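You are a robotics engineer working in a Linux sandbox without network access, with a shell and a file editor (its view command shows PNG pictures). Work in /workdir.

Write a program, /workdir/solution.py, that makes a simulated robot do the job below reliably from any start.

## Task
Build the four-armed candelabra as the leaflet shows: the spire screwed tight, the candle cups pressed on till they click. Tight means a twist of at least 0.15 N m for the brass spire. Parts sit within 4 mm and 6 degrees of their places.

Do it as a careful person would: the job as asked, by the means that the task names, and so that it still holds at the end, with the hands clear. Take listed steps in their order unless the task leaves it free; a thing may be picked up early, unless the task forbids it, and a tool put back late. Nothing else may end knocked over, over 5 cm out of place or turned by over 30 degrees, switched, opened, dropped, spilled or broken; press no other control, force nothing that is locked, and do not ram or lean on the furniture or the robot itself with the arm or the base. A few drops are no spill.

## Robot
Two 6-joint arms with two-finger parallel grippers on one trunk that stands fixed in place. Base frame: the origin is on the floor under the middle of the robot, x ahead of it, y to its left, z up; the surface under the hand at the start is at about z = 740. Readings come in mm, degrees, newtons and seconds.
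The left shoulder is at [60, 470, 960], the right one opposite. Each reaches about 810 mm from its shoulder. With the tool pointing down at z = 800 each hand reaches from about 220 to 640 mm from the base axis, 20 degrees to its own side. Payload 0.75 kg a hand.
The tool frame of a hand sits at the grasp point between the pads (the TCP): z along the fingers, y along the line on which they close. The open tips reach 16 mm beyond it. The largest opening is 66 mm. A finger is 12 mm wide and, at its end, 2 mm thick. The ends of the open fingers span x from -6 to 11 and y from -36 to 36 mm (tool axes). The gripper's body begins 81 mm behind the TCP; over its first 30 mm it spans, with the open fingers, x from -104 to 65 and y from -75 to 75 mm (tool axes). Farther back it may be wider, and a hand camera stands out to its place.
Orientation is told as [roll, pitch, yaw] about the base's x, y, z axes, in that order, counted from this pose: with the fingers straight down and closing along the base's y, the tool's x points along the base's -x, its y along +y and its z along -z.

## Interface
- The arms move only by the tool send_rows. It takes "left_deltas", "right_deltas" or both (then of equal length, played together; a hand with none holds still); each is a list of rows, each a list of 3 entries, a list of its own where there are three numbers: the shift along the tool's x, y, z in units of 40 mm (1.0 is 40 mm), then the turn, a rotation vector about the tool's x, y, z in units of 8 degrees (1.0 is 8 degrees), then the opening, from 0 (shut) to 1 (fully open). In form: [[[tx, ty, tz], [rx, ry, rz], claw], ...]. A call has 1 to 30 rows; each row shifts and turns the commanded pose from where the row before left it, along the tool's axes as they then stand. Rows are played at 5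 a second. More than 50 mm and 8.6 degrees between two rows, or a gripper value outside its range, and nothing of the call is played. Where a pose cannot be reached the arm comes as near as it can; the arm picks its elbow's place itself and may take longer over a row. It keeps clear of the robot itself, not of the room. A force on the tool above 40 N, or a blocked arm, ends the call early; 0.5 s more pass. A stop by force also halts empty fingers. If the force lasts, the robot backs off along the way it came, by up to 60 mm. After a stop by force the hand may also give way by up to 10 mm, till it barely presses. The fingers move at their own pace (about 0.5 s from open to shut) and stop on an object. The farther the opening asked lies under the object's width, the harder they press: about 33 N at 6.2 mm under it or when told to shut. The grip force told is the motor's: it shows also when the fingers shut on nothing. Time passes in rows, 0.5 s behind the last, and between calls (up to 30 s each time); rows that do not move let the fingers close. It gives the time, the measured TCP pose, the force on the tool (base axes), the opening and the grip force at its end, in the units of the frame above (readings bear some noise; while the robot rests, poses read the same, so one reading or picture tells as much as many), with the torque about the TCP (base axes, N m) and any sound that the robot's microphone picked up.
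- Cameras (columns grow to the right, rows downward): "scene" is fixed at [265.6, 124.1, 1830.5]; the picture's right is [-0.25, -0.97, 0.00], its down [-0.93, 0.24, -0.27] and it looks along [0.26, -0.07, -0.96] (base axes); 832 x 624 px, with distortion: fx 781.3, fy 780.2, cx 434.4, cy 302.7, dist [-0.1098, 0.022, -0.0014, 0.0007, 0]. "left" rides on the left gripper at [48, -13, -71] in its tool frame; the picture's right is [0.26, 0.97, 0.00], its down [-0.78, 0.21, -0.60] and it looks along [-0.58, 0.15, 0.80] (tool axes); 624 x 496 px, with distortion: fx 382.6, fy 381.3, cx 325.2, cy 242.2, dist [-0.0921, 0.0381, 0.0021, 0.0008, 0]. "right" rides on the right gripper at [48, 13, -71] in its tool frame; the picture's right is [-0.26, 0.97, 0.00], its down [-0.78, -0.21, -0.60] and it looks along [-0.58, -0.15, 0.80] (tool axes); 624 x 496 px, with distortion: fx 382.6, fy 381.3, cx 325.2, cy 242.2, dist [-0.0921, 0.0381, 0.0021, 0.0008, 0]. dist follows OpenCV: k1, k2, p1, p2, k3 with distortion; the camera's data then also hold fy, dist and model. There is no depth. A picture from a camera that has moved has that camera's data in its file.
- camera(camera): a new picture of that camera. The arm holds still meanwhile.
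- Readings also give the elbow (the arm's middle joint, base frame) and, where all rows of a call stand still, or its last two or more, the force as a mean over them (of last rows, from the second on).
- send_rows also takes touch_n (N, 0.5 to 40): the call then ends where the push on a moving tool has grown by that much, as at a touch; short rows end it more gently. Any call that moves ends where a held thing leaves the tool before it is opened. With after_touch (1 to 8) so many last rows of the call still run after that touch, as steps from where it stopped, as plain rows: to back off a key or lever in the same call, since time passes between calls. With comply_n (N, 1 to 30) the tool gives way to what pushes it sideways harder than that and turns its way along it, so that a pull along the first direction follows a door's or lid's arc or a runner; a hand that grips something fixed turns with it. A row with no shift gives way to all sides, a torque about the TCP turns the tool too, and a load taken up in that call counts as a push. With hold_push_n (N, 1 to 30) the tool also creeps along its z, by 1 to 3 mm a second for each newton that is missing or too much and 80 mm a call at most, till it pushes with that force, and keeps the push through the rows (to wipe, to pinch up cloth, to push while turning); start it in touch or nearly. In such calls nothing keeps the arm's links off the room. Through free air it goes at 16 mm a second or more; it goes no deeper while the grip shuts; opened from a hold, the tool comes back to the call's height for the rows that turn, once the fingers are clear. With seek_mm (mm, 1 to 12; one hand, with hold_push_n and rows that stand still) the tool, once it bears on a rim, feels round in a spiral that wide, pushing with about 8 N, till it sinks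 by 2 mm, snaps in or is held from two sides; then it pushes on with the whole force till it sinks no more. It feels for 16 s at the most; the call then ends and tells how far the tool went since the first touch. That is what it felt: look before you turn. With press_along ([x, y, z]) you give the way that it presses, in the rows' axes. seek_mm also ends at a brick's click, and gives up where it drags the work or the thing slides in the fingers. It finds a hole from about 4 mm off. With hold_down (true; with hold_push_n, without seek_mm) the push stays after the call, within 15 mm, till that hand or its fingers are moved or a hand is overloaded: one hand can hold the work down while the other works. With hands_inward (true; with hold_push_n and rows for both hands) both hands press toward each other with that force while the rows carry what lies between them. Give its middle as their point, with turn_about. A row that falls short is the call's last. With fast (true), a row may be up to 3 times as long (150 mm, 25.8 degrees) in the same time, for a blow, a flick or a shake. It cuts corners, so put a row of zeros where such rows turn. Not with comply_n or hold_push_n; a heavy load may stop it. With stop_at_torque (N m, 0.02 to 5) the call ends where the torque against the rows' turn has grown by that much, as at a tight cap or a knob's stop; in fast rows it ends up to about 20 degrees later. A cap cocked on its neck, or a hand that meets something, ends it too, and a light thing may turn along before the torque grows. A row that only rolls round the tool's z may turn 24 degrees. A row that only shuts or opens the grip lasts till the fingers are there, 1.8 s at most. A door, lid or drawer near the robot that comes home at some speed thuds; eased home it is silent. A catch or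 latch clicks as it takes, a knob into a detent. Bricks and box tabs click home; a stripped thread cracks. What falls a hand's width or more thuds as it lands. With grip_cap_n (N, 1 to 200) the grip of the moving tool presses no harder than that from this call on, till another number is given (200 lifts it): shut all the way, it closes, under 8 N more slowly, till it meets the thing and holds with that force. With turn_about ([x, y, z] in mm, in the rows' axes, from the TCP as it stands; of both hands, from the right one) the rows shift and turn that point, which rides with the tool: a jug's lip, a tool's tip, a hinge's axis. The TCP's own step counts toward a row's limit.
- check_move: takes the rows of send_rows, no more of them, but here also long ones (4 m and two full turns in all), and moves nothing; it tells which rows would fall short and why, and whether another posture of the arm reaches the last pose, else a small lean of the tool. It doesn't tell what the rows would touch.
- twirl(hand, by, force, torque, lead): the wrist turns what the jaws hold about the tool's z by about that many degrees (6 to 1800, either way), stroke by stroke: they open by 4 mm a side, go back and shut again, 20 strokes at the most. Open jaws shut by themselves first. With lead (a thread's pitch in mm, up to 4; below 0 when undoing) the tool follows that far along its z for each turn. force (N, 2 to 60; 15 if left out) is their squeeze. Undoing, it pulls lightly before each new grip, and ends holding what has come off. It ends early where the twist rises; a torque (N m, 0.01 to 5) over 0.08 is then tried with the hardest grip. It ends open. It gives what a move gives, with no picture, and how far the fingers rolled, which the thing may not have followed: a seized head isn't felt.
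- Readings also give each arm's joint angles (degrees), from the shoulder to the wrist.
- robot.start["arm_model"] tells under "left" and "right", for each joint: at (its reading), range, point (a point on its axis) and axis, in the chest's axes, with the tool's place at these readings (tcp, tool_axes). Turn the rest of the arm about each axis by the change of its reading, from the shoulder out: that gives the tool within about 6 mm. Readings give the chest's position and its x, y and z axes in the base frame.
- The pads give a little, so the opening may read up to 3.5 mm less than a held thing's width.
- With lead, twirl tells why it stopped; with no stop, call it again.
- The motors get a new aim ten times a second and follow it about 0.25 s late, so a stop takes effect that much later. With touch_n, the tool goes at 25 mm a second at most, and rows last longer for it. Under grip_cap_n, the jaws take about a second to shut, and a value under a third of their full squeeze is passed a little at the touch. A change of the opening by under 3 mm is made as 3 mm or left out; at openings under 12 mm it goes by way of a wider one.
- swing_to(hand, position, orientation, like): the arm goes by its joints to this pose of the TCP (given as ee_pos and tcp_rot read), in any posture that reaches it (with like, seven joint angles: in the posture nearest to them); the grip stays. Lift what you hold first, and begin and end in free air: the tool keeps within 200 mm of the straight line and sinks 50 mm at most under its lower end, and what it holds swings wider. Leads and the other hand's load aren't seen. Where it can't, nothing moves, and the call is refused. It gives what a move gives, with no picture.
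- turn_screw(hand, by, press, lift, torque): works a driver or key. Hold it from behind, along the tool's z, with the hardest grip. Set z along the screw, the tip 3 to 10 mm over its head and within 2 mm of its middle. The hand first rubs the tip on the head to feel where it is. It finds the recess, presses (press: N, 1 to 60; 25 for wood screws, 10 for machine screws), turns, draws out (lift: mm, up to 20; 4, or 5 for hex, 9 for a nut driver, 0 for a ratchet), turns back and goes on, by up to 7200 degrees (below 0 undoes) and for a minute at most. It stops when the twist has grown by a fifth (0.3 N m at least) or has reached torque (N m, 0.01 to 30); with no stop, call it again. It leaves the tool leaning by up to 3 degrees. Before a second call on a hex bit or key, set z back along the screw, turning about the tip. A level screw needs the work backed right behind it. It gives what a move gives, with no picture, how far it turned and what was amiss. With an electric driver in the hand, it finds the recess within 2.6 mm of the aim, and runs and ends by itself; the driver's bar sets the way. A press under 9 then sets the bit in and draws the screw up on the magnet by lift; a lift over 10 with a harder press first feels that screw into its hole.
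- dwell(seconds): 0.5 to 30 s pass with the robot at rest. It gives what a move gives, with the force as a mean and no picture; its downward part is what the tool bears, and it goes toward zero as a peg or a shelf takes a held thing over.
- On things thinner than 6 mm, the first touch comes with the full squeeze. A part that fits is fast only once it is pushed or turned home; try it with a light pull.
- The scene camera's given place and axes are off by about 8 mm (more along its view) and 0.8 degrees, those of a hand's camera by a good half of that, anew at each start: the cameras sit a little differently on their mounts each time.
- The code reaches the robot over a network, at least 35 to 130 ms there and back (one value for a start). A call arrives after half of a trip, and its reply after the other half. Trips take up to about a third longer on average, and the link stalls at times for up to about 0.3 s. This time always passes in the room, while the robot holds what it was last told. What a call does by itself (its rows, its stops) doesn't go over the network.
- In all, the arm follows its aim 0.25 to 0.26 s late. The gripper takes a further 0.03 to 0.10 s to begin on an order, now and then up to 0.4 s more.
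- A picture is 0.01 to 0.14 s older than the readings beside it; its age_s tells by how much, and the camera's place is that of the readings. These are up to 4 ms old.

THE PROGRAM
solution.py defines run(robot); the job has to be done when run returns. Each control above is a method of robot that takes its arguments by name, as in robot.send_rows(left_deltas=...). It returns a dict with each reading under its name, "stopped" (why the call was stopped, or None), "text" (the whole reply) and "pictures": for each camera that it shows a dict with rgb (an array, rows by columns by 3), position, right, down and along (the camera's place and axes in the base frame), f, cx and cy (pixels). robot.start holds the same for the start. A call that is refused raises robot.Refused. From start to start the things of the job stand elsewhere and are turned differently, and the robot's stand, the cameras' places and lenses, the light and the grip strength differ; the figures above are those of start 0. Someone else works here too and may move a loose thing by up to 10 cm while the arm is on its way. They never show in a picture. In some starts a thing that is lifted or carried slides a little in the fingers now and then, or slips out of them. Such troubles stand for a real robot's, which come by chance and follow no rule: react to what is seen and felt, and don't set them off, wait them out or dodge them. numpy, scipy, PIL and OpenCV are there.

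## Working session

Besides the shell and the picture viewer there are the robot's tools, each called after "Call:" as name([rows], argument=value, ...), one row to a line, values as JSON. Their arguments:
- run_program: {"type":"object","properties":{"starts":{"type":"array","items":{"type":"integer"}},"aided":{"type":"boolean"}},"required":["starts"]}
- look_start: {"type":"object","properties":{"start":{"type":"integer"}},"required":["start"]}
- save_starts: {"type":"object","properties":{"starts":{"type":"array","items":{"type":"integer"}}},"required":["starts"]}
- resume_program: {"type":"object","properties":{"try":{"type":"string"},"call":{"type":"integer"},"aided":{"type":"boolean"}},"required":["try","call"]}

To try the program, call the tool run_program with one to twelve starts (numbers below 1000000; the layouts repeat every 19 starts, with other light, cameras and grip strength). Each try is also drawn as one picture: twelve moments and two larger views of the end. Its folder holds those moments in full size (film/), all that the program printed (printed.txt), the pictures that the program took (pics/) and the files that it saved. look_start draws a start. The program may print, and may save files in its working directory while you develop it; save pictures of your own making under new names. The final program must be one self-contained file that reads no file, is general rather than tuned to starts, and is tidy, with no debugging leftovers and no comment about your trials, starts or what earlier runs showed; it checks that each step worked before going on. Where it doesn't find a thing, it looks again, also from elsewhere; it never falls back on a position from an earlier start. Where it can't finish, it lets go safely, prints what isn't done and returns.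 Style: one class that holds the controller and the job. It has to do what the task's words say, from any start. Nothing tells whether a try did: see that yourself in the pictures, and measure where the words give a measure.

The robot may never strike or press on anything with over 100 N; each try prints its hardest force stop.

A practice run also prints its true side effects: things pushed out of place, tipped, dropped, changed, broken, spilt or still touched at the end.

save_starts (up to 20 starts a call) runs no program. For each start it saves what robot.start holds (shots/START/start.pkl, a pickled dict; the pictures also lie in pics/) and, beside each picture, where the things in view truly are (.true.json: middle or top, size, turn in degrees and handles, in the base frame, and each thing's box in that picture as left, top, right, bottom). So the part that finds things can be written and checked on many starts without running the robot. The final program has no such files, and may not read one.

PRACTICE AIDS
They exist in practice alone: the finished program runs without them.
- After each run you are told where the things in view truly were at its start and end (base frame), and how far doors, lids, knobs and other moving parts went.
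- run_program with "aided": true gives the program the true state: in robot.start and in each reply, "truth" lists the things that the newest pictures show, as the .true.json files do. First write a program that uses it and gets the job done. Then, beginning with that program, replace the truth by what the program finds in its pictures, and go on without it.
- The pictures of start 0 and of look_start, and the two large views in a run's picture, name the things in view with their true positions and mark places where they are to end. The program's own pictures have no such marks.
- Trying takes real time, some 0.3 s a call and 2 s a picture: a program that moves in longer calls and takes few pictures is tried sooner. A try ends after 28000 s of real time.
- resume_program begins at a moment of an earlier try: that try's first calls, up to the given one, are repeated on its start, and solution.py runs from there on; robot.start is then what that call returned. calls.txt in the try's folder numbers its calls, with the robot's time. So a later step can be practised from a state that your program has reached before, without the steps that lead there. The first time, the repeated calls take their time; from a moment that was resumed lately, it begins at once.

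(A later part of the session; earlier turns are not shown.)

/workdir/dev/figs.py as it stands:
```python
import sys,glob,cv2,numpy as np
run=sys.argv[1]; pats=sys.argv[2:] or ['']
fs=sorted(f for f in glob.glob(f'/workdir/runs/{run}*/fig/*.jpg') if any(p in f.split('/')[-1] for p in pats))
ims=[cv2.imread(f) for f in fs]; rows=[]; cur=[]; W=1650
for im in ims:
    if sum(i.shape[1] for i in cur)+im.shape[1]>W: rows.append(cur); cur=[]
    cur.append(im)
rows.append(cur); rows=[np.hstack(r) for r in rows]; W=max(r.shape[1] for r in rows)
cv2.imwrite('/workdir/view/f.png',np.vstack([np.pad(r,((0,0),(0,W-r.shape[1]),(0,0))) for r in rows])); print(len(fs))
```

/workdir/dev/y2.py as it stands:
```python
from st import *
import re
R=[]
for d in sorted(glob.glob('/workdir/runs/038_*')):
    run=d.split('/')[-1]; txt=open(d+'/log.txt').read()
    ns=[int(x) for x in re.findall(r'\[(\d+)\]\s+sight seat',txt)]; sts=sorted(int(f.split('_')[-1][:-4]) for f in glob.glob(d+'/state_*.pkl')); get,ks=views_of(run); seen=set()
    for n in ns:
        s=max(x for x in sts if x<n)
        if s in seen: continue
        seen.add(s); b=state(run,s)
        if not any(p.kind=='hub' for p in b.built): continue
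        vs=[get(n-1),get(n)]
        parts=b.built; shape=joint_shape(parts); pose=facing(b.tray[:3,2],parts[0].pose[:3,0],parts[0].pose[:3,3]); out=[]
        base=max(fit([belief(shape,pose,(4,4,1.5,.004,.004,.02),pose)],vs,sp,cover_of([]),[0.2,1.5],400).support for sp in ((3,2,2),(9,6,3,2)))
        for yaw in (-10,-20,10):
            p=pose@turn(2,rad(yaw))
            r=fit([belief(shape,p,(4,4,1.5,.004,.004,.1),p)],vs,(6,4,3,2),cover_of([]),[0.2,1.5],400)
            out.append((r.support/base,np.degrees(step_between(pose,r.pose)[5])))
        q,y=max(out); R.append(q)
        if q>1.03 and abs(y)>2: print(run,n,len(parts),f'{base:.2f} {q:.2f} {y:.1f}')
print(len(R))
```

```bash
cd /workdir; awk -F'[][]' '$2>=840 && $2<=1120' runs/038_start89/log.txt | cut -c1-170 | grep -v "refit\|held arm\|WITHDRAW" | head -130
```

```text
[841]   work sup 0.24 0.26 n 288 PUSHED [ 0.7  0.1 -0.3][-0.  -0.1 -0. ] slack [-0.3 -0.4  1. ]
[841]   SEATED arm 0.0 sup 0.38/433 fill 0.98 [ 0.9 -0.8  0. ][-0.1 -1.8 -0.2]
[841] take arm [476. 240. 763.] left tilt 21 at [72.  9. 23.] w 16.7 score -3.0 rest t=1877
[850]   gripped 15.6
[852]   set down [526. 268. 790.] tool 58 lean 0
[857]   work sup 0.42 0.41 n 398  [ 2.  -0.1 -1.1][-0.1 -0.1  0.2] slack [-0.8  0.5 -0.2]
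[857]   sight seat 0.42/262 [-0.3  0.2  0. ][-0.   0.2 -0.1] held 0.34/296 [ 0.1  0.  -0.2][-0.2  0.2 -0.2] at [ 3.8 -0.8 12. ]
[860]   work sup 0.42 0.42 n 399  [-0.2  0.2 -0.1][-0.  -0.1 -0. ] slack [-0.3  0.7 -0.2]
[860]   sight seat 0.41/264 [-0.2  0.2  0.1][ 0.   0.1 -0.1] held 0.36/286 [-0.  -0.   0.1][-0.2  0.4 -0.1] at [ 4.  -0.7 11.4]
[860]   CROSS [ 0.1 -0.2 -0.1] angle 0 dist [381.  383.2]
[862]   work sup 0.41 0.41 n 400  [-0.1  0.  -0. ][-0.  -0.1 -0.1] slack [-0.6  0.5 -0.3]
[862]   sight seat 0.40/273 [-0.1  0.1  0.1][-0.   0.2 -0.1] held 0.35/295 [ 0.   0.  -0.1][ 0.1 -0.1  0. ] at [ 3.9 -0.2 11.5]
[865]   work sup 0.42 0.42 n 396  [0.3 0.  0. ][-0. -0. -0.] slack [-0.4  0.7  0.2]
[865]   sight seat 0.38/291 [ 0.  -0.1 -0.1][-0.   0.2 -0. ] held 0.34/316 [-0.1  0.   0.1][ 0.   0.3 -0. ] at [-0.2 -0.2  5.1]
[869]   work sup 0.40 0.41 n 397  [-0.1 -0.6  0.2][-0.  -0.1  0. ] slack [-0.6  0.3  0. ]
[869]   sight seat 0.36/302 [ 0.1 -0.1 -0.1][-0.   0.2 -0. ] held 0.32/294 [ 0. -0. -0.][ 0.  -0.1 -0.1] at [ 0.2 -0.8 -5.5]
[869]   ENTERED
[871]   slide 22.0 [ 0.2 -0.8 16.5] [ 0.9 -0.6  6.6] [ 0.9  0.  -2.6]
[873]   HOME [ 0.4 -1.  -1.9]
[873]   let go gap 15.4
[876] take arm [527. 268. 789.] left tilt 63 at [ 4. -0. 21.] w 12.1 score 0.2 seat t=1942
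[885]   gripped 12.8
[896]   work sup 0.26 0.27 n 436  [0.5 0.9 0.7][-0.  -0.   0.5] slack [-0.5 -1.5  1.5]
[896]   sight seat 0.24/341 [ 0.3  0.  -0.1][ 0.1  0.2 -0.2] held 0.27/211 [ 0.1 -0.2 -0.3][-2.4 -0.6  0.4] at [ 1.2 -0.  10.8]
[899]   work sup 0.27 0.25 n 437  [-0.1  0.3  0. ][-0.  -0.1  0. ] slack [-0.4 -1.   1.7]
[899]   sight seat 0.24/349 [0.2 0.1 0.1][ 0.2  0.1 -0.2] held 0.30/184 [-0.4 -0.1  0.1][-0.5  0.4  0.5] at [ 0.9 -0.4 10.7]
[899]   CROSS [ 0.   0.1 -0.1] angle 0 dist [221.9 222. ]
[901]   work sup 0.28 0.27 n 442  [-0.1 -0.  -0.2][-0. -0. -0.] slack [-0.3 -0.9  1.3]
[901]   sight seat 0.25/343 [ 0.3 -0.2 -0.1][ 0.1  0.1 -0.1] held 0.29/187 [-0.2 -0.1  0. ][ 0.   0.1 -0. ] at [ 0.9 -0.5 10.8]
[906]   work sup 0.25 0.26 n 462  [-0.4 -0.2  0.1][-0. -0.  0.] slack [-0.6 -0.7  1.5]
[906]   sight seat 0.23/378 [-0.2 -0.   0.2][ 0.2  0.2 -0.3] held 0.29/154 [-1.2 -0.1 -0.1][0.  0.  0.3] at [-0.3  0.6  3.6]
[912]   work sup 0.27 0.26 n 464  [0.1 0.1 0.4][-0.  0.  0.] slack [-0.3 -0.8  2. ]
[912]   sight seat 0.22/382 [ 0.1 -0.1  0.1][ 0.3  0.1 -0.2] held 0.27/141 [-0.8 -0.1 -0.1][ 0.3  0.6 -0.1] at [-0.1  0.1 -2.1]
[915]   work sup 0.26 0.26 n 440  [-0.  -0.  -0.4][-0. -0.  0.] slack [-0.4 -0.9  1.6]
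[915]   sight seat 0.24/355 [ 0.1 -0.   0.2][ 0.3  0.2 -0.2] held 0.25/154 [-0.8 -0.1 -0.3][0.3 0.5 0.3] at [0.1 0.8 6.4]
[920]   work sup 0.25 0.25 n 476  [ 0.5  0.1 -0.2][ 0.  -0.  -0.1] slack [-0.3 -1.4  1.4]
[920]   sight seat 0.21/398 [ 0.8 -0.   0.3][ 0.3  0.2 -0.2] held 0.23/145 [-0.9 -0.1  0.3][-0.5  0.3 -0.1] at [-0.1  0.5 -2.4]
[923]   work sup 0.25 0.25 n 456  [-0.2 -0.1  0.2][-0. -0. -0.] slack [-0.5 -1.2  1.3]
[923]   sight seat 0.22/379 [ 0.1 -0.1  0.2][ 0.2  0.2 -0.2] held 0.18/173 [-0.5 -0.2 -0.1][-1.1 -0.  -1. ] at [1.  1.7 4.5]
[927]   work sup 0.26 0.26 n 455  [-0.1  0.4 -0.1][-0.  -0.1  0. ] slack [-0.1 -0.7  1.4]
[927]   sight seat 0.20/387 [ 0.5 -0.2  0.3][ 0.4  0.2 -0.1] held 0.15/169 [-0.8 -0.1  0.2][-1.8  1.3 -0.7] at [-0.7  1.4 -1.8]
[928]   NOT ENTERED
[932]   work sup 0.23 0.24 n 389  [ 0.1 -0.2 -0. ][-0.   0.  -0.2] slack [-0.5 -1.5  1. ]
[932]   sight seat 0.19/301 [0.2 0.1 0.2][-0.   0.3 -0.2] held 0.17/206 [-0.3 -0.  -0.7][-0.1 -0.5  0. ] at [-0.  -1.3 15.7]
[937]   NOT HOME [ 9.4 -4.6 45.8]
[938] TROUBLE the arm has shifted in the fingers | advance deliver install put_on cross_sight cross_sight sight sight check_slip
[946]   NOT HOME [-12.6   7.   35. ]
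[947] TROUBLE the arm has shifted in the fingers | advance deliver install put_on cross_sight cross_sight sight sight check_slip
[952]   work sup 0.26 0.26 n 412  [-0.5  0.5  0.1][-0.  -0.   0.2] slack [ 0.2 -0.5  1.5]
[952]   sight seat 0.24/342 [ 0.3  0.5 -0.4][-0.1  0.  -0.1] held 0.19/197 [-0.1 -0.  -0.1][-0.7 -0.7  0.3] at [-4.4  2.5 10.8]
[955]   work sup 0.25 0.25 n 416  [ 0.4 -0.3 -0.2][-0.  -0.  -0.1] slack [-0.1 -0.6  1.5]
[955]   sight seat 0.21/361 [-0.  -0.2 -0.3][ 0.1  0.2 -0.3] held 0.19/203 [ 0.   0.1 -0.2][-0.3 -0.5 -0.3] at [-3.4  3.5  9.8]
[955]   CROSS [ 1.   1.4 -1.2] angle 12 dist [220.5 221.8]
[957]   work sup 0.26 0.27 n 415  [-0.   0.1 -0.1][-0.  -0.  -0.1] slack [-0.  -0.7  1.5]
[957]   sight seat 0.21/338 [ 0.1 -0.3 -0.4][ 0.   0.4 -0.2] held 0.19/208 [ 0.1 -0.   0.1][-0.  -0.6 -0.3] at [-4.1  2.8 10.5]
[962]   work sup 0.24 0.24 n 460  [-0.1  0.2 -0.3][-0.  -0.   0.1] slack [ 0.4 -0.9  1.1]
[962]   sight seat 0.20/372 [0.  0.1 0.1][ 0.2  0.4 -0.2] held 0.19/188 [-0.5  0.   0.1][-0.1 -0.3  0. ] at [-0.3 -0.4  4.4]
[965]   work sup 0.24 0.23 n 474  [-0.1 -0.2  0.3][-0.  -0.1  0. ] slack [ 0.1 -0.6  1.3]
[965]   sight seat 0.18/400 [ 0.1 -0.1  0.3][ 0.2  0.5 -0.2] held 0.18/184 [-0.3  0.  -0.4][-0.1 -0.6  0. ] at [-1.6 -1.4 -0.5]
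[968]   work sup 0.23 0.24 n 457  [0.5 0.2 0.1][ 0.  -0.  -0.1] slack [ 0.2 -0.9  1.4]
[968]   sight seat 0.19/380 [ 0.1 -0.   0. ][ 0.2  0.5 -0.1] held 0.19/199 [-0.4  0.   0.3][0.5 0.5 0. ] at [-1.  -1.1  7.5]
[973]   work sup 0.24 0.24 n 450  [-0.2 -0.4  0. ][-0.  -0.1  0.1] slack [ 0.  -0.9  1.6]
[973]   sight seat 0.19/372 [ 0.  -0.1  0.1][ 0.2  0.6 -0.4] held 0.20/189 [-0.5 -0.   0.4][ 0.7  0.9 -0.3] at [-0.5 -0.4  6.3]
[977]   work sup 0.25 0.24 n 473  [-0.1  0.3  0.3][-0.  -0.1 -0. ] slack [ 0.  -1.   1.8]
[977]   sight seat 0.20/395 [0.1 0.  0.4][-0.1  0.5 -0.1] held 0.20/177 [-0.3  0.  -0. ][ 0.2 -0.3 -0.3] at [ 0.7 -0.4 -0.8]
[980]   work sup 0.25 0.24 n 459  [-0.2 -0.2 -0.3][-0. -0.  0.] slack [-0.2 -0.8  1.4]
[980]   sight seat 0.19/364 [ 0.1 -0.3 -0. ][ 0.2  0.4 -0.3] held 0.18/187 [-0.3  0.1 -0.3][-0.2 -1.3  0.2] at [-0.5 -0.7  5.8]
[985]   work sup 0.24 0.23 n 470  [ 0.1 -0.2 -0.2][-0.1 -0.  -0. ] slack [-0.2 -0.7  1.3]
[985]   sight seat 0.18/384 [ 0.2 -0.1 -0. ][-0.1  0.5 -0.2] held 0.18/181 [-0.4 -0.1  0.4][ 1.1  1.2 -0.3] at [ 0.5  0.  -0.7]
[986]   NOT ENTERED
[990]   work sup 0.24 0.24 n 438  [ 0.2  0.2 -0.6][-0.1 -0.1 -0. ] slack [-0.  -0.7  0.8]
[990]   sight seat 0.21/359 [ 0.3  0.2 -0.4][-0.   0.3 -0.2] held 0.16/209 [-0.4  0.   0.1][ 0.1 -0.4  0.4] at [ 0.2  1.2 13.6]
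[993]   work sup 0.27 0.27 n 442  [-0.3  0.2  0.3][-0.   0.  -0.2] slack [ 0.3 -1.1  1.6]
[993]   sight seat 0.19/308 [ 0.6  1.3 -0.7][ 0.1 -0.1  0.1] held 0.13/166 [-0.3  0.1 -0.8][-1.   1.1  1.1] at [ 2.7 -2.8 17.5]
[993]   CROSS [ 2.7 -0.9 -2.1] angle 59 dist [220.5 221.3]
[995]   work sup 0.26 0.26 n 449  [ 0.4 -0.5 -0.4][-0.  0.  0.] slack [-0.3 -1.3  1.2]
[995]   sight seat 0.19/275 [0.5 1.1 0.1][ 0.1 -0.1 -0. ] held 0.13/179 [-0.   0.  -0.1][-0.3  0.2 -0. ] at [ 0.3 -2.4 19.7]
[998]   work sup 0.26 0.25 n 473  [-0.1 -0.1  0.2][-0.  0. -0.] slack [-0.3 -1.2  1.4]
[998]   sight seat 0.18/324 [-0.2  0.6  0.3][0.1 0.1 0.3] held 0.12/193 [-0.4  0.1 -0.2][-0.6 -1.9 -0. ] at [-2.9  1.2  4.7]
[1001]   work sup 0.24 0.25 n 486  [ 0.1 -0.1  0. ][-0.1  0.   0. ] slack [-0.2 -1.5  1.3]
[1001]   sight seat 0.18/318 [ 0.8  0.4 -0.5][ 0.1 -0.1  0.1] held 0.11/204 [-0.3 -0.  -0.2][-0.4 -0.1 -0.3] at [-2.9  1.6  6.6]
[1007]   work sup 0.24 0.25 n 494  [0.1 0.1 0.5][-0.  0. -0.] slack [-0.2 -1.4  1.6]
[1007]   sight seat 0.17/325 [ 0.7  0.8 -0.6][0.1 0.1 0.2] held 0.10/200 [ 0.3  0.  -0.6][-1.1  0.3 -0.8] at [-3.9 -0.2  5.6]
[1010]   work sup 0.25 0.26 n 478  [ 0.3 -0.2 -0.1][-0.  0.  0.] slack [-0.4 -1.8  1.7]
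[1010]   sight seat 0.18/317 [ 1.   0.5 -0.4][0.1 0.  0.2] held 0.08/210 [-0.3  0.1  0. ][-0.1 -0.4 -0.1] at [-6.   1.6 11.1]
[1015]   work sup 0.24 0.24 n 488  [ 0.1 -0.4  0.2][-0.  -0.   0.1] slack [-0.9 -1.8  1.9]
[1015]   sight seat 0.15/353 [ 1.   0.2 -0.5][0.1 0.1 0.3] held 0.08/225 [ 0.7  0.  -0.1][-0.6 -0.4  0. ] at [-2.1  1.8  6.3]
[1022]   NOT HOME [-0.3  0.  25.6]
[1023] TROUBLE the arm has shifted in the fingers | advance deliver install put_on enter enter sight sight check_slip
[1031]   NOT HOME [13.1  2.1 25.1]
[1032] TROUBLE the arm has shifted in the fingers | advance deliver install put_on cross_sight cross_sight sight sight check_slip
[1037]   work sup 0.25 0.24 n 464  [-0.4  0.5 -0.3][-0.  -0.   0.2] slack [-0.6 -1.3  1.1]
[1037]   sight seat 0.21/371 [ 0.7 -0.2 -0.7][-0.  -0.1 -0.1] held 0.16/222 [-1.1  0.1 -0.5][ 0.7 -0.2  0.5] at [ 0.2  2.  11.1]
[1040]   work sup 0.24 0.24 n 465  [-0.4  0.5 -0.1][-0. -0. -0.] slack [-0.  -0.9  0.9]
[1040]   sight seat 0.22/368 [ 0.8 -0.3 -0.9][-0.  -0.1 -0.1] held 0.17/225 [-0.6 -0.   0.5][0.8 0.3 0.4] at [-0.9  2.9 11. ]
[1040]   CROSS [ 0.1  0.3 -0.2] angle 1 dist [220.6 220.3]
[1042]   work sup 0.25 0.25 n 459  [-0.1 -0.5  0.1][-0.1 -0.   0.1] slack [-0.5 -0.8  1. ]
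[1042]   sight seat 0.23/366 [ 0.7 -0.1 -0.7][-0.1  0.1 -0.1] held 0.17/224 [-0.5  0.   0.3][-0.   0.3 -0.1] at [-0.9  1.7 11.4]
[1047]   work sup 0.24 0.23 n 463  [0.2 0.1 0.4][-0.  -0.1 -0. ] slack [-0.  -1.   1.5]
[1047]   sight seat 0.19/378 [ 0.3 -0.5 -0.6][-0.1  0.1 -0.2] held 0.16/207 [ 0.5 -0.1  0.3][ 0.2 -0.2 -0.7] at [1.6 0.5 3.9]
[1050]   work sup 0.24 0.24 n 469  [-0.2  0.3  0. ][-0.  -0.  -0.1] slack [ 0.  -0.8  1.4]
[1050]   sight seat 0.20/385 [ 0.6  0.6 -0.6][ 0.   0.3 -0.2] held 0.14/204 [-1.1  0.   0.1][-0.1  0.5 -0.2] at [ 0.1  0.1 -0.5]
[1053]   work sup 0.24 0.24 n 458  [ 0.  -0.2 -0. ][-0.1 -0.   0. ] slack [-0.  -0.9  1.2]
[1053]   sight seat 0.21/378 [ 0.3 -0.3 -0.4][-0.1  0.1 -0.2] held 0.14/209 [0.3 0.1 0.1][-0.  -0.3  0.1] at [1.2 0.8 2.1]
[1061]   NOT HOME [ 0.5 -3.7 21. ]
[1062] TROUBLE the arm has shifted in the fingers | advance deliver install put_on enter enter sight sight check_slip
[1068]   work sup 0.25 0.25 n 442  [ 0.1 -0.3 -0.1][-0. -0. -0.] slack [-0.3 -0.8  1. ]
[1068]   sight seat 0.22/361 [ 0.6 -0.1 -0.4][-0.  -0.  -0.2] held 0.36/150 [-0.3 -0.   0.4][ 0.7  0.1 -0.7] at [-0.6  1.4 10.1]
[1071]   work sup 0.24 0.26 n 452  [ 0.1 -0.   0.1][-0. -0.  0.] slack [-0.5 -1.2  1.4]
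[1071]   sight seat 0.23/357 [ 0.7 -0.2 -0.7][ 0.   0.1 -0.2] held 0.36/153 [-0.1  0.   0.2][ 0.3 -0.1 -0.3] at [-0.5  1.9  9.6]
[1071]   CROSS [ 0.1  0.2 -0.2] angle 0 dist [223.2 222.3]
[1073]   work sup 0.26 0.25 n 440  [ 0.1  0.5 -0.3][-0.  -0.  -0.1] slack [-0.2 -1.3  1.1]
[1073]   sight seat 0.22/370 [ 0.8 -0.2 -0.4][-0.   0.2 -0.2] held 0.37/144 [-0.2  0.   0.1][ 0.2  0.1 -0.1] at [-0.4  2.3  9.4]
[1077]   work sup 0.24 0.25 n 455  [ 0.1 -0.8 -0.2][-0.1 -0.  -0. ] slack [-0.6 -1.2  0.9]
[1077]   sight seat 0.20/385 [ 0.8 -0.5 -0.5][-0.   0.1 -0.1] held 0.33/176 [-0.1  0.   0. ][ 0.5 -0.2 -0.8] at [0.3 1.3 4. ]
[1081]   work sup 0.24 0.24 n 456  [0.4 0.5 0.2][-0.  -0.1  0. ] slack [-0.5 -1.4  0.9]
[1081]   sight seat 0.19/384 [ 0.9 -0.2 -0.6][-0.   0.1 -0.2] held 0.29/152 [-0.3  0.   0.2][ 0.5  0.  -0.4] at [ 0.  -0.3 -3.7]
[1081]   ENTERED
[1090]   slide 22.0 [ 0.  -0.3 18.3] [-0.2 -1.  14.1] [-0.3 -1.1 13. ] [-0.6 -1.  12.5] [-0.9 -1.  12.5] [-1.4 -0.8 12. ] [-1.4 -0.9 11.7] [-1.  -0.1 11.4] [-0.4 -0.8  9.
[1092]   HOME [ 0.1 -0.   9.4]
[1092]   let go gap 12.8
[1097]   work sup 0.27 0.28 n 540  [-0.1 -0.4  0.4][-0.1 -0.1  0.2] slack [-0.7 -1.1  1.7]
[1097]   SEATED arm 7.7 sup 0.31/362 fill 0.99 [0.1 0.1 7.7][-2.   0.5 -0.8]
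[1099]   work sup 0.26 0.26 n 801  [ 0.3 -0.2 -0.1][-0.1 -0.1  0. ] slack [-0.9 -1.3  1.8] [-0.2 -1.   1.3]
[1099]   SEATED arm 8.2 sup 0.31/545 fill 0.98 [ 0.1 -0.2  8.2][-2.3  1.3 -1. ]
[1100] TROUBLE the left arm has no free way | advance secure rework travel
[1102]   work sup 0.24 0.25 n 207  [ 0.1  0.2 -0.2][-0.1 -0.   0.2] slack [0. 0. 0.]
[1102]   SEATED arm 8.8 sup 0.17/146 fill 0.99 [0.  0.2 8.8][-2.6  1.6 -0.9]
[1105]   work sup 0.28 0.26 n 458  [ 0.2 -0.1  0.1][-0.1 -0.1 -0.4] slack [0. 0. 0.] [-1.6 -1.8  1.6]
[1105]   SEATED arm 7.9 sup 0.27/376 fill 0.99 [-0.   0.1  7.9][-2.2  1.  -0.7]
```

```bash
cd /workdir/dev; sed -i 's/r.support\/base/r.support\/(base+1e-6)/' y2.py; python figs.py 038_start89 0896_ 0912_ 0927_ 0935_ 0965_ 1007_ 1015_ 1020_ 1068_ 1081_; grep "held arm" ../runs/038_start89/log.txt | awk -F'[][]' '$2>=885 && $2<=1081' | cut -c1-140 | grep "SWITCH"
```

```text
13
[887]   held arm gap 12.8 moved 29.7 sup 0.18/48 max 0.24 SWITCH 0.24/84 [ 2.2  0.3 -0.8][-4.2 22.5 -1.9]
[935]   held arm gap 12.8 moved 32.7 sup 0.09/165 max 0.15 SWITCH 0.15/139 [-2.3  0.4  3. ][-1.  22.3  0.9]
[944]   held arm gap 12.8 moved 32.1 sup 0.16/119 max 0.21 SWITCH 0.21/134 [ 0.8 -0.  -1.9][ -1.3 -23.7   0.3]
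[1020]   held arm gap 12.8 moved 13.2 sup 0.09/128 max 0.13 SWITCH 0.12/128 [ 2.4  0.  -1.9][ 2.2 -7.7  1.8]
[1029]   held arm gap 12.8 moved 19.3 sup 0.11/134 max 0.15 SWITCH 0.15/132 [ 4.1 -0.5  6.4][ 1.1 17.7 -0.7]
[1059]   held arm gap 12.8 moved 12.7 sup 0.13/133 max 0.18 SWITCH 0.18/143 [-0.6  0.1 -2. ][ 4.5 -1.4  7.8]
```

View /workdir/view/f.png

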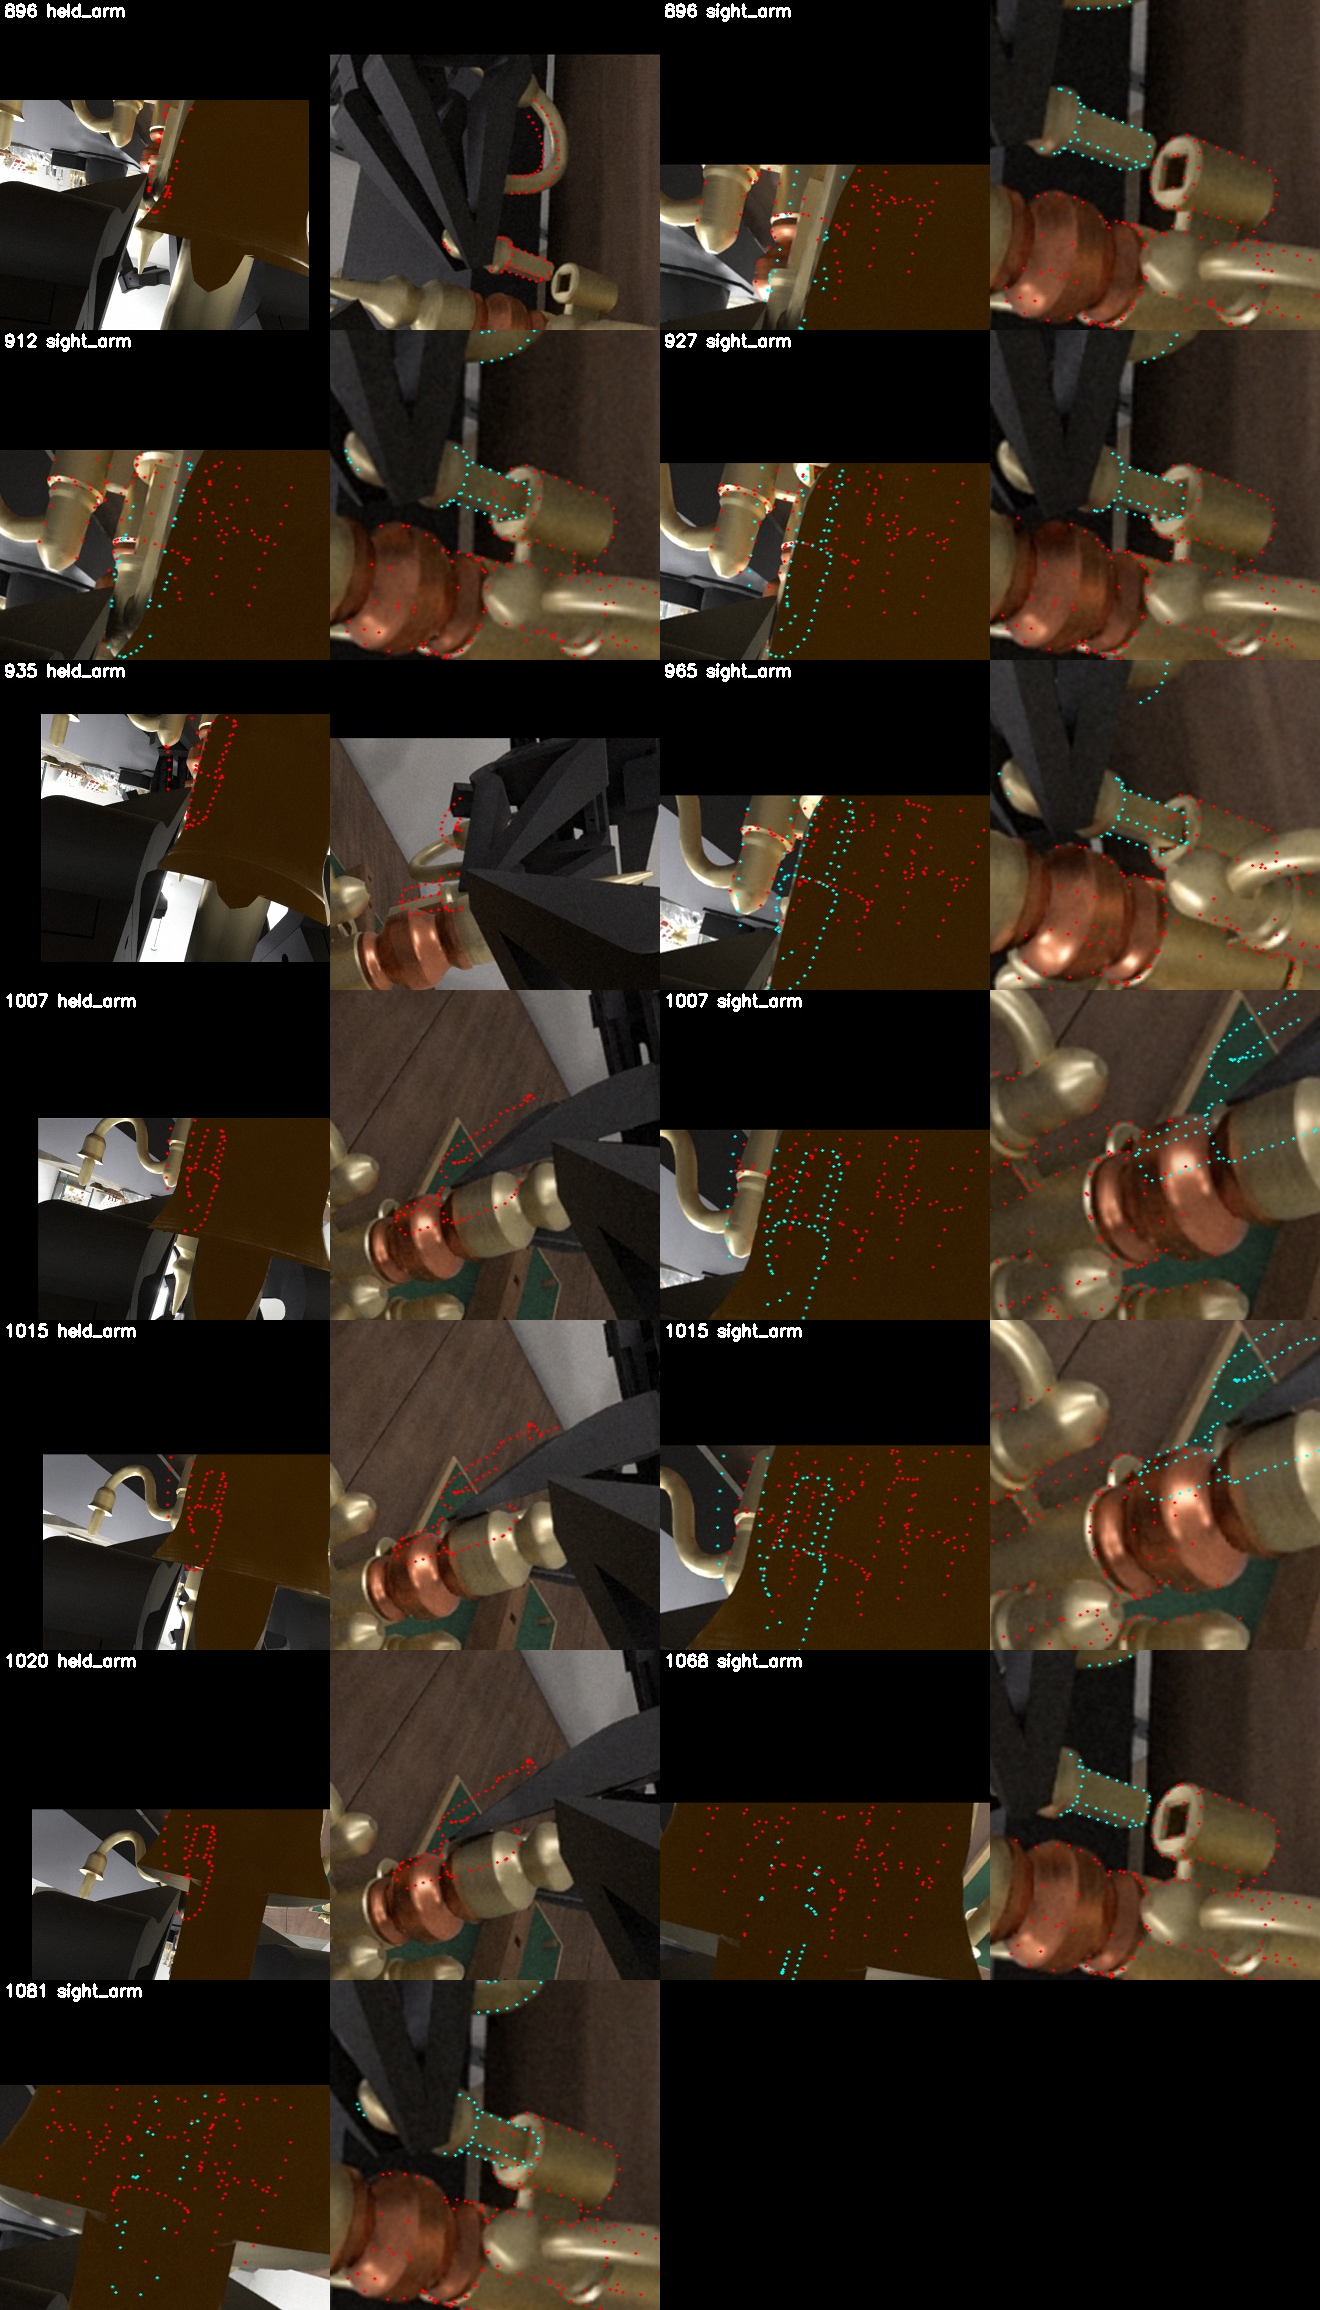

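```bash
cd /workdir/dev; python y2.py
```

```text
038_start89 418 5 0.20 1.25 -11.4
038_start89 442 5 0.21 1.35 -10.2
038_start89 506 5 0.20 1.31 -10.1
038_start89 630 5 0.25 1.31 -7.8
038_start89 857 8 0.63 1.09 10.0
038_start91 584 8 0.53 1.13 -10.0
169
```

```bash
cd /workdir; cat src/n_plan.py
```

```text
    # ------------------------------------------------------------ planning

    def standing(self, *but):
        """The parts that are known to stand or lie somewhere."""
        but += tuple(arm.held for arm in self.arms.values())
        return [p for p in self.parts if p.sure and not any(p is b for b in but)]

    def room(self, *but):
        """The furniture and the parts as obstacles, the lost ones where they were last."""
        parts = self.standing(*but) + [p for p in self.parts if not p.sure]
        return self.furniture + [shape_obstacle(SHAPES[p.kind], p.pose) for p in parts]

    def other_arm(self, hand):
        """The other arm and what it holds, as obstacles."""
        other = OTHER[hand]
        arm, blocks = self.arms[other], arm_blocks(other, self.joints(other), self.gap(other))
        held = [shape_obstacle(SHAPES[arm.held.kind], self.tool(other) @ arm.grip)] if arm.held else []
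        return [block_obstacle(*b) for b in blocks] + held

    def ease(self, hand, q):
        """How well the arm works in these postures: about 0 if well, and minus infinity if not at all."""
        motors = q - self.arms[hand].errors[:6]
        margin = np.degrees(np.minimum(motors - JOINT_MIN, JOINT_MAX - motors))
        with np.errstate(invalid="ignore", over="ignore"):
            strain = np.sum([0, 0.5, 1, 0.5, 1, 0.5] * np.exp(-margin / [9, 4, 12, 9, 14, 9]), -1)
            return np.where(margin.min(-1) > 0, -strain, -np.inf)

    def options(self, hand, kind, poses, grips, rise, seat=False):
        """Rates taking or putting a part at each pose, in each of its like turns and with each grasp.

        Obstacles are left for check, which is only asked about the options that matter."""
        spins = symmetries(kind)
        poses = poses[:, None] @ spins
        score = np.full(poses.shape[:2] + grips.widths.shape, -np.inf, np.float16)
        for some in in_chunks(np.arange(len(poses)), 1 + 50000 // score[0].size):
            heights = ((invert(self.tray) @ poses[some])[:, :, None, 2:3] @ grips.tools)[..., 0, :]
            likely = (heights[..., 2] < 0.2) & (np.abs(heights[..., 1]) < 0.75) & (heights[..., 3] > 5)
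            if seat and kind == "spire":
                likely &= (grips.tools[:, 2, 2] < -np.cos(rad(6))) & (grips.tools[:, 2, 3] < 24)
            likely[likely] = np.all(heights[likely] @ HAND_CORNERS.T > -GRAZE, -1)
            pose, spin, grip = np.nonzero(likely)
            tools = poses[some[pose], spin] @ grips.tools[grip]
            score[some[pose], spin, grip] = self.ease(hand, inverse(hand, tools)) - (0.5 if seat else 1.5) * tools[:, 2, 1] ** 2
        return SimpleNamespace(hand=hand, poses=poses, spins=spins, grips=grips, rise=rise, seat=seat, score=score,
                               best=score.max(1).astype(np.float32), checked=set())

    def check(self, table, entry, room):
        """Lowers the score of one option by how tight its way in and out is."""
        hand, grips, (pose, spin, grip) = table.hand, table.grips, entry
        tool = table.poses[pose, spin] @ grips.tools[grip]
        up = shift(0, 0, np.linspace(0, table.rise, int(table.rise / 16) + 2)[1:]) @ tool
        q = inverse(hand, np.concatenate([tool @ shift(0, 0, -np.array([0, 8, 22, HOVER])), up]))
        ease, spare = self.ease(hand, q), np.inf
        if ease.min() == -np.inf or np.abs(np.diff(q[np.r_[3:-1:-1, 4:len(q)]], axis=0)).max() > 0.5:
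            spare = -1
        for postures, gap in [(q[:1], grips.openings[grip]), (q[1:4], grips.openings[grip]), (q[4:], grips.widths[grip]),
                              (q[3:4], grips.openings[grip] if table.seat else OPEN)]:
            spare = spare if spare < 0 else min(spare, spare_room(room, hand, postures, gap).min() + grips.leeways[grip])
        table.score[entry] -= np.exp(-spare / 3) + 0.5 * (ease[0] - ease.min()) if spare >= 0 else np.inf
        table.best[pose, grip] = table.score[pose, :, grip].max()
        table.checked.add(entry)

    def best_moves(self, takes, goals, rests, room, least):
        """The best chain of moves from a take, by way of rests, to a goal; None if none scores above the least.

        Each argument holds one table for each hand. Returns the chain's score and its first move."""
        merits = takes[0].grips.merits
        while True:
            holding, resting = [np.array([t.best.max(0) for t in goals])], []
            for _ in range(int(np.clip(-least / 6, 2, 4)) if rests else 0):
                at_rest = np.array([t.best for t in rests])
                resting.append(np.max(at_rest + (merits + holding[-1])[:, None], (0, 2)) - REGRASP)
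                holding.append(np.maximum(holding[-1], np.max(at_rest + resting[-1][:, None], 1)))
            total = np.array([t.best[0] for t in takes]) + merits + holding[-1]
            if total.max() <= least:
                return None
            hand, grip = np.unravel_index(total.argmax(), total.shape)
            chain = [(takes[hand], 0, grip)]
            for level in range(len(resting), 0, -1):
                if holding[level][hand, grip] > holding[level - 1][hand, grip]:
                    rest = np.argmax(at_rest[hand, :, grip] + resting[level - 1])
                    chain.append((rests[hand], rest, grip))
                    onward = at_rest[:, rest] + merits + holding[level - 1]
                    hand, grip = np.unravel_index(onward.argmax(), onward.shape)
                    chain.append((rests[hand], rest, grip))
            chain.append((goals[hand], goals[hand].best[:, grip].argmax(), grip))
            chain = [(table, (pose, table.score[pose, :, grip].argmax(), grip)) for table, pose, grip in chain]
            if all(entry in table.checked for table, entry in chain):
                (take, (_, spin, grip)), (put, (goal, put_spin, _)) = chain[:2]
                return SimpleNamespace(score=total.max(), hand=take.hand, grasp=take.spins[spin] @ take.grips.tools[grip],
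                                       width=take.grips.widths[grip], opening=take.grips.openings[grip],
                                       firm=not take.grips.leeways[grip], end=put.poses[goal, put_spin],
                                       goal=goal if len(chain) == 2 else None)
            for table, entry in chain:
                if entry not in table.checked:
                    self.check(table, entry, room)

    def rests(self, part, leans, away):
        """Poses with these leans in which a part can wait on free places of the table or the tray, so far from the site."""
        shape, spots = SHAPES[part.kind], lattice(np.arange(275, 560, 15.0), np.arange(-440, 441, 20.0), [TABLE])
        spots[:, 2] -= over_floor(self.tray, spots)
        others = [shape_obstacle(SHAPES[p.kind], p.pose) for p in self.standing(part)] + self.furniture[2:]
        spokes = np.vstack([turn(2, np.arange(12) * np.pi / 6)[:, :3, 0], [0, 0, 0]])
        free = distances(others, spots[:, None] + 0.8 * shape.reach * spokes + [0, 0, 8]).min(1) > 14
        free &= np.abs(over_floor(self.tray, spots[:, None] + (0.8 * shape.reach + 11) * spokes)).max(1) < FELT / 2
        centre = self.built[0].pose if self.built else self.site
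        spots = spots[free & (norm(spots[:, :2] - centre[:2, 3]) > away + shape.reach)]
        spots = np.unique([spots[norm(spots[:, :2] - wish).argmin()] for wish in WAITING_PLACES], axis=0)
        turns = [turn(2, yaw) @ turn(int(part.kind != "arm"), rad(lean)) @ shift(*-shape.middle)
                 for lean in leans for yaw in rad(np.arange(0, 360, 15) if lean else np.arange(0, 90, 15)[:1 + 2 * shape.folds])]
        poses = [rested(part.kind, shift(*spot) @ t, self.tray) for spot in spots for t in turns]
        if part.kind == "arm" and leans is RESTS["arm"]:
            room, body = self.room(part, self.rack), shape.cloud[::4, :3]
            upright = [self.rack.pose @ shift(0, y, 0) @ way for y in RACK_HOLES for way in QUARTERS[::2]]
            poses += [pose for pose in upright if distances(room, carry(pose, body)).min() > 6]
        return np.array(poses)

    def choice_of(self, part, found):
        """A table of grasps whose merits are shuffled the more, the more often the part has given trouble."""
        grips = grasp_table(found)
        grips.merits = grips.merits + 0.25 * min(part.failures, 4) * self.chance.normal(size=len(found))
        return grips

    def plan_take(self, part, room, rough=False):
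        """The best grasp of a part, whatever is to follow; None if there is none."""
        grips = self.choice_of(part, grasps(part.kind, rough))
        takes = [self.options(hand, part.kind, part.pose[None], grips, LIFT) for hand in HANDS]
        return self.best_moves(takes, takes, [], room, -30)

    def plan_move(self, part, goals, rise, least=-30, regrasp=True, rough=False):
        """The first move of the best way to bring a part, held or not, to one of the goals; None if there is no way.

        The goals are seats that it enters from the height rise, or without that places to set it down."""
        room, holder = self.room(part), next((arm for arm in self.arms.values() if arm.held is part), None)
        hold = [(invert(holder.grip), holder.width, holder.release, 0.0, 2.5)] if holder else []
        grips = self.choice_of(part, hold + grasps(part.kind, rough) * (regrasp or not holder))
        takes = [self.options(hand, part.kind, part.pose[None], grips, LIFT) for hand in HANDS]
        fits = [self.options(hand, part.kind, goals, grips, rise or LIFT, bool(rise)) for hand in HANDS]
        for take, put in zip(takes, fits) if holder else ():
            take.checked, take.best[:] = {(0, spin, 0) for spin in range(len(take.spins))}, -np.inf
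            take.best[0, 0] = 0 if holder is self.arms[take.hand] else -np.inf
            put.best[:, 0] += 0 if holder.firm or not rise else -np.inf
        move = self.best_moves(takes, fits, [], room, least)
        least = move.score if move else least
        if regrasp and least < -REGRASP and (holder or self.best_moves(takes, takes, [], room, -30)):
            poses = self.rests(part, RESTS[part.kind], 100)
            rests = [self.options(hand, part.kind, poses, grips, LIFT) for hand in HANDS]
            move = self.best_moves(takes, fits, rests, room, least) or move
        return move

    def plan_aside(self, part, rough=False):
        """The move that takes a part out of the way: to a pose in which it rests, or else as upright as can be."""
        for leans in [RESTS[part.kind]] + [[lean, -lean] for lean in range(25, 180, 25)]:
            move = self.plan_move(part, self.rests(part, leans, 180), None, regrasp=False, rough=rough)
            if move:
                move.steady = leans is RESTS[part.kind]
                return move
        return None

    def plan_drag(self, foot, site):
        """The best grasp by which to slide the foot, which is too heavy to lift, to the site; None if there is none."""
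        room, grips, end = self.room(foot), self.choice_of(foot, grasps("foot")), nearest_like("foot", site, foot.pose)
        way = np.array([nudged(foot.pose, share * step_between(foot.pose, end)) for share in np.linspace(0, 1, 6)])
        tables = [self.options(hand, "foot", way, grips, 10) for hand in HANDS]
        while True:
            total = np.array([table.score.mean(0) for table in tables]) + grips.merits
            hand, spin, grip = np.unravel_index(total.argmax(), total.shape)
            table = tables[hand]
            unchecked = [(pose, spin, grip) for pose in range(len(way)) if (pose, spin, grip) not in table.checked]
            if total.max() == -np.inf:
                return None
            if not unchecked:
                return SimpleNamespace(score=total.max(), hand=table.hand, grasp=table.spins[spin] @ grips.tools[grip],
                                       width=grips.widths[grip], opening=grips.openings[grip], firm=True)
            self.check(table, unchecked[0], room)

    def slides(self, part):
        """The shifts along the table that bring a part nearer to a shoulder: the gain, the hand and the shift."""
        body = carry(part.pose, SHAPES[part.kind].cloud[::3, :3])
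        middle = body.mean(0)
        for heading, length in lattice(rad(range(0, 360, 15)), [140, 80, 40]):
            slide = length * (self.tray @ turn(2, heading))[:3, 0]
            if middle[0] + slide[0] > 300 and distances(self.furniture, body + np.linspace(0, slide, 8)[:, None]).min() > -2.5:
                for hand in HANDS:
                    gain = norm(middle - shoulder(hand)) - norm(middle + slide - shoulder(hand))
                    if gain > 0.25 * length:
                        yield gain, hand, slide

    def can_sweep(self, hand, tool, slide, gap, part, rake=None):
        """Whether the hand can come down to this pose, shift against the part and rise again."""
        up, along = shift(0, 0, np.array([HOVER, 28, 12, 0])), shift(*np.linspace(0, slide, 16).T) @ tool
        q = inverse(hand, np.concatenate([up @ tool, along, up @ along[-1]]))
        return (self.ease(hand, q).min() > -np.inf and spare_room(self.room(rake), hand, q[:4], gap).min() > 3
                and spare_room(self.room(part, rake), hand, q[4:], gap).min() > 3)

    def plan_push(self, part):
        """The best stroke by which the fingertips push a part toward a shoulder: the hand, its first pose and its shift."""
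        body, room, strokes = carry(part.pose, SHAPES[part.kind].cloud[::3, :3]), self.room(), []
        behind, below, bearing, tilt, roll = lattice([7, 14, 24], [-3, 1, 5], *map(rad, (range(-90, 91, 15), range(0, 80, 10),
                                                                                         range(0, 360, 45)))).T
        middle, turns = body.mean(0), turn(2, bearing) @ turn(1, np.pi - tilt) @ turn(2, roll) @ shift(0, 0, -14)
        for gain, hand, slide in self.slides(part):
            way = unit(slide)
            tips = middle - np.outer(np.max((middle - body) @ way) + behind, way) - np.outer(below, UP)
            tools, slides = shift(*tips.T) @ turns, slide + np.outer(behind, way)
            ease = np.minimum(*(self.ease(hand, inverse(hand, t)) for t in (tools, shift(*slides.T) @ tools)))
            score = ease + gain / 25 + below / 6 - behind / 30 - 2 * np.abs(tools[:, :3, 1] @ way)
            strokes += [(score[i], hand, tools[i], slides[i]) for i in np.flatnonzero(score > -np.inf)]
        for _, hand, tool, slide in sorted(strokes, key=lambda stroke: -stroke[0]):
            free = distances(room, hand_points(tool, PUSHING_GAP, COARSE_PROBES)).min() > 3
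            if free and self.can_sweep(hand, tool, slide, PUSHING_GAP, part):
                return hand, tool, slide
        return None

    def rake_poses(self, part, hand, slide):
        """Poses of a scroll arm close behind a part, in which it takes the part along when it is shifted so."""
        body, rake = carry(part.pose, SHAPES[part.kind].inner), thinned(SHAPES["arm"].cloud[:, :3], 6)
        frame = facing(self.tray[:3, 2], slide, body.mean(0))
        floor, outline = -over_floor(self.tray, frame[:3, 3]), cKDTree(carry(invert(frame), body)[:, 1:])
        room, found = self.room(), []
        for _ in range(24):
            yaw, pitch, roll, back, aside = self.chance.uniform([0, 0, 0, 10, -20], [2 * np.pi] * 3 + [55, 20], (500, 5)).T
            poses = turn(2, yaw) @ turn(1, pitch) @ turn(0, roll)
            x, y, z = carry(poses, rake[carry(poses, rake)[..., 2].argmin(1), None])[:, 0].T
            poses = shift(-back - x, aside - y, floor + 4 - z) @ poses
            points = carry(poses, rake)
            hits = (outline.query(points[..., 1:], distance_upper_bound=4)[0] < 4) & (points[..., 0] < 0)
            overlap = np.minimum(*(np.where(hits, side * points[..., 1], -np.inf).max(1) for side in (1, -1)))
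            poses = frame @ poses[overlap > 6]
            swept = carry(poses, rake) + np.linspace(0, slide, 9)[:, None, None]
            found.append(poses[(distances(room, swept[0]).min(1) > 4.5) & (distances(self.furniture, swept).min((0, 2)) > 3.5)])
        poses = np.concatenate(found)
        return poses[np.argsort(norm(poses[:, :3, 3] - shoulder(hand)))[:400]]

    def plan_rake(self, part, rakes):
        """The move by which one of these scroll arms comes behind a part to sweep it toward a shoulder; None if there is none."""
        for _, hand, slide in sorted(self.slides(part), key=lambda s: norm(part.pose[:3, 3] + s[2] - shoulder(s[1]))):
            behind = self.rake_poses(part, hand, slide)
            for rake in rakes:
                poses = behind
                for _ in range(8):
                    move = len(poses) and self.plan_move(rake, poses, None, regrasp=False)
                    if not move:
                        break
                    if self.can_sweep(move.hand, move.end @ move.grasp, slide, move.width, part, rake):
                        return SimpleNamespace(**vars(move), rake=rake, slide=slide)
                    poses = np.delete(poses, move.goal, 0)
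        return None

    def route(self, hand, goal):
        """Postures by which the arm gets to the goal with room to spare."""
        arm, start, room = self.arms[hand], self.joints(hand), self.room() + self.other_arm(hand)
        load = carry(arm.grip, thinned(SHAPES[arm.held.kind].cloud[:, :3], 7)) if arm.held else None
        gap = self.gap(hand) if arm.held else arm.opening
        ends = forward(hand, np.array([start, goal]))
        spare_at_ends = spare_room(room, hand, np.array([start, goal]), gap, COARSE_PROBES, load)

        def passable(a, b, margin):
            count = int(np.abs(b - a) @ JOINT_LEVERS / 24) + 2
            q = np.linspace(a, b, count)
            tools = forward(hand, q)
            away = np.maximum(norm(tools[:, None, :3, 3] - ends[:, :3, 3]), 100 * norm(q[:, None] - [start, goal]))
            wanted = np.minimum(margin, (spare_at_ends - 1.5 + 0.2 * away).min(1))
            return all(np.all(spare_room(room, hand, q[k::4], gap, COARSE_PROBES, load) >= wanted[k::4]) for k in range(min(4, count)))

        raised = shift(0, 0, np.array([50, 110, 180, 250]))[:, None] @ ends
        across = [nudged(a, step_between(a, b) * share) for a, b in raised for share in (1 / 3, 2 / 3)]
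        tucked = np.array([start, goal]) + rad([[0, -15, 0, 0, 0, 0], [0, -35, 10, 0, 0, 0]])[:, None]
        vias = np.vstack([inverse(hand, np.concatenate([*raised, across, ends @ shift(0, 0, -70)])), *tucked, PARK])
        for margin, extra in ((16, 0), (12, 30), (5, 60)):
            scatter = np.linspace(start, goal, extra) + self.chance.normal(size=(extra, 6)) * rad([20, 20, 25, 30, 25, 30])
            nodes = np.vstack([vias, scatter])
            nodes = nodes[self.ease(hand, nodes) > -np.inf]
            nodes = np.vstack([start, goal, nodes[spare_room(room, hand, nodes, gap, COARSE_PROBES, load) > margin]])
            cost, clear = norm((nodes[:, None] - nodes) * JOINT_LEVERS) + 40, set()
            while True:
                before = sparse.csgraph.dijkstra(cost, indices=1, return_predecessors=True)[1]
                if before[0] < 0:
                    break
                path = [0]
                while path[-1] != 1:
                    path.append(before[path[-1]])
                for i, j in zip(path, path[1:]):
                    if (i, j) not in clear and not passable(nodes[i], nodes[j], margin):
                        cost[i, j] = cost[j, i] = 0
                        break
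                    clear.add((i, j))
                else:
                    return nodes[path[1:]]
        return None

    def viewpoints(self, hand, points, eyes, ranges=(170, 220, 290, 380), heights=(12, 28, 45, 62), avoid=()):
        """Postures, the best first, in which a hand's camera sees the points from another side than these eyes."""
        centre = points.mean(0)
        bearing, height, distance, roll = lattice(rad(np.arange(0, 360, 15)), rad(heights), ranges,
                                                  rad([0, -35, 35, -70, 70, -110, 110, 180])).T
        aimed = shift(*centre) @ turn(2, bearing) @ turn(0, -np.pi / 2 - height) @ turn(2, roll) @ shift(0, 0, -distance)
        cameras = aimed @ turn(0, rad(-9))
        q = inverse(hand, cameras @ invert(self.mount(hand)))
        score = 0.5 * self.ease(hand, q) - distance / 200 - 0.1 * np.nan_to_num(norm(q - self.joints(hand)))
        for eye in eyes:
            score -= 2.5 * np.abs(unit(aimed[:, :3, 2] * [2, 2, 1]) @ unit((centre - eye) * [2, 2, 1])) ** 3
        room, cover, rated = self.room() + self.other_arm(hand) + list(avoid), cover_of(self.standing()), []
        cover = cover[norm(cover - centre) < 260]
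        screens = arm_blocks(OTHER[hand], self.joints(OTHER[hand]), self.gap(OTHER[hand]))
        order = np.argsort(-score)[:np.sum(score > -np.inf)]
        for batch in (order[i:i + 20] for i in range(0, len(order), 20)):
            if len(rated) > 2 and score[batch[0]] < max(merit for merit, _ in rated):
                break
            for i in batch[spare_room(room, hand, q[batch], OPEN, COARSE_PROBES) > 14]:
                view = copy(self.sample_views[hand])
                view.pose, view.blocks = cameras[i], screens + hand_blocks(forward(hand, q[i]), OPEN)[:2]
                facing_eye = points + 6 * unit(cameras[i, :3, 3] - points)
                rated.append((score[i] - 4 * (1 - in_sight(view, facing_eye, cover).mean()), i))
        return [q[i] for _, i in sorted(rated, reverse=True)[:5]]
```

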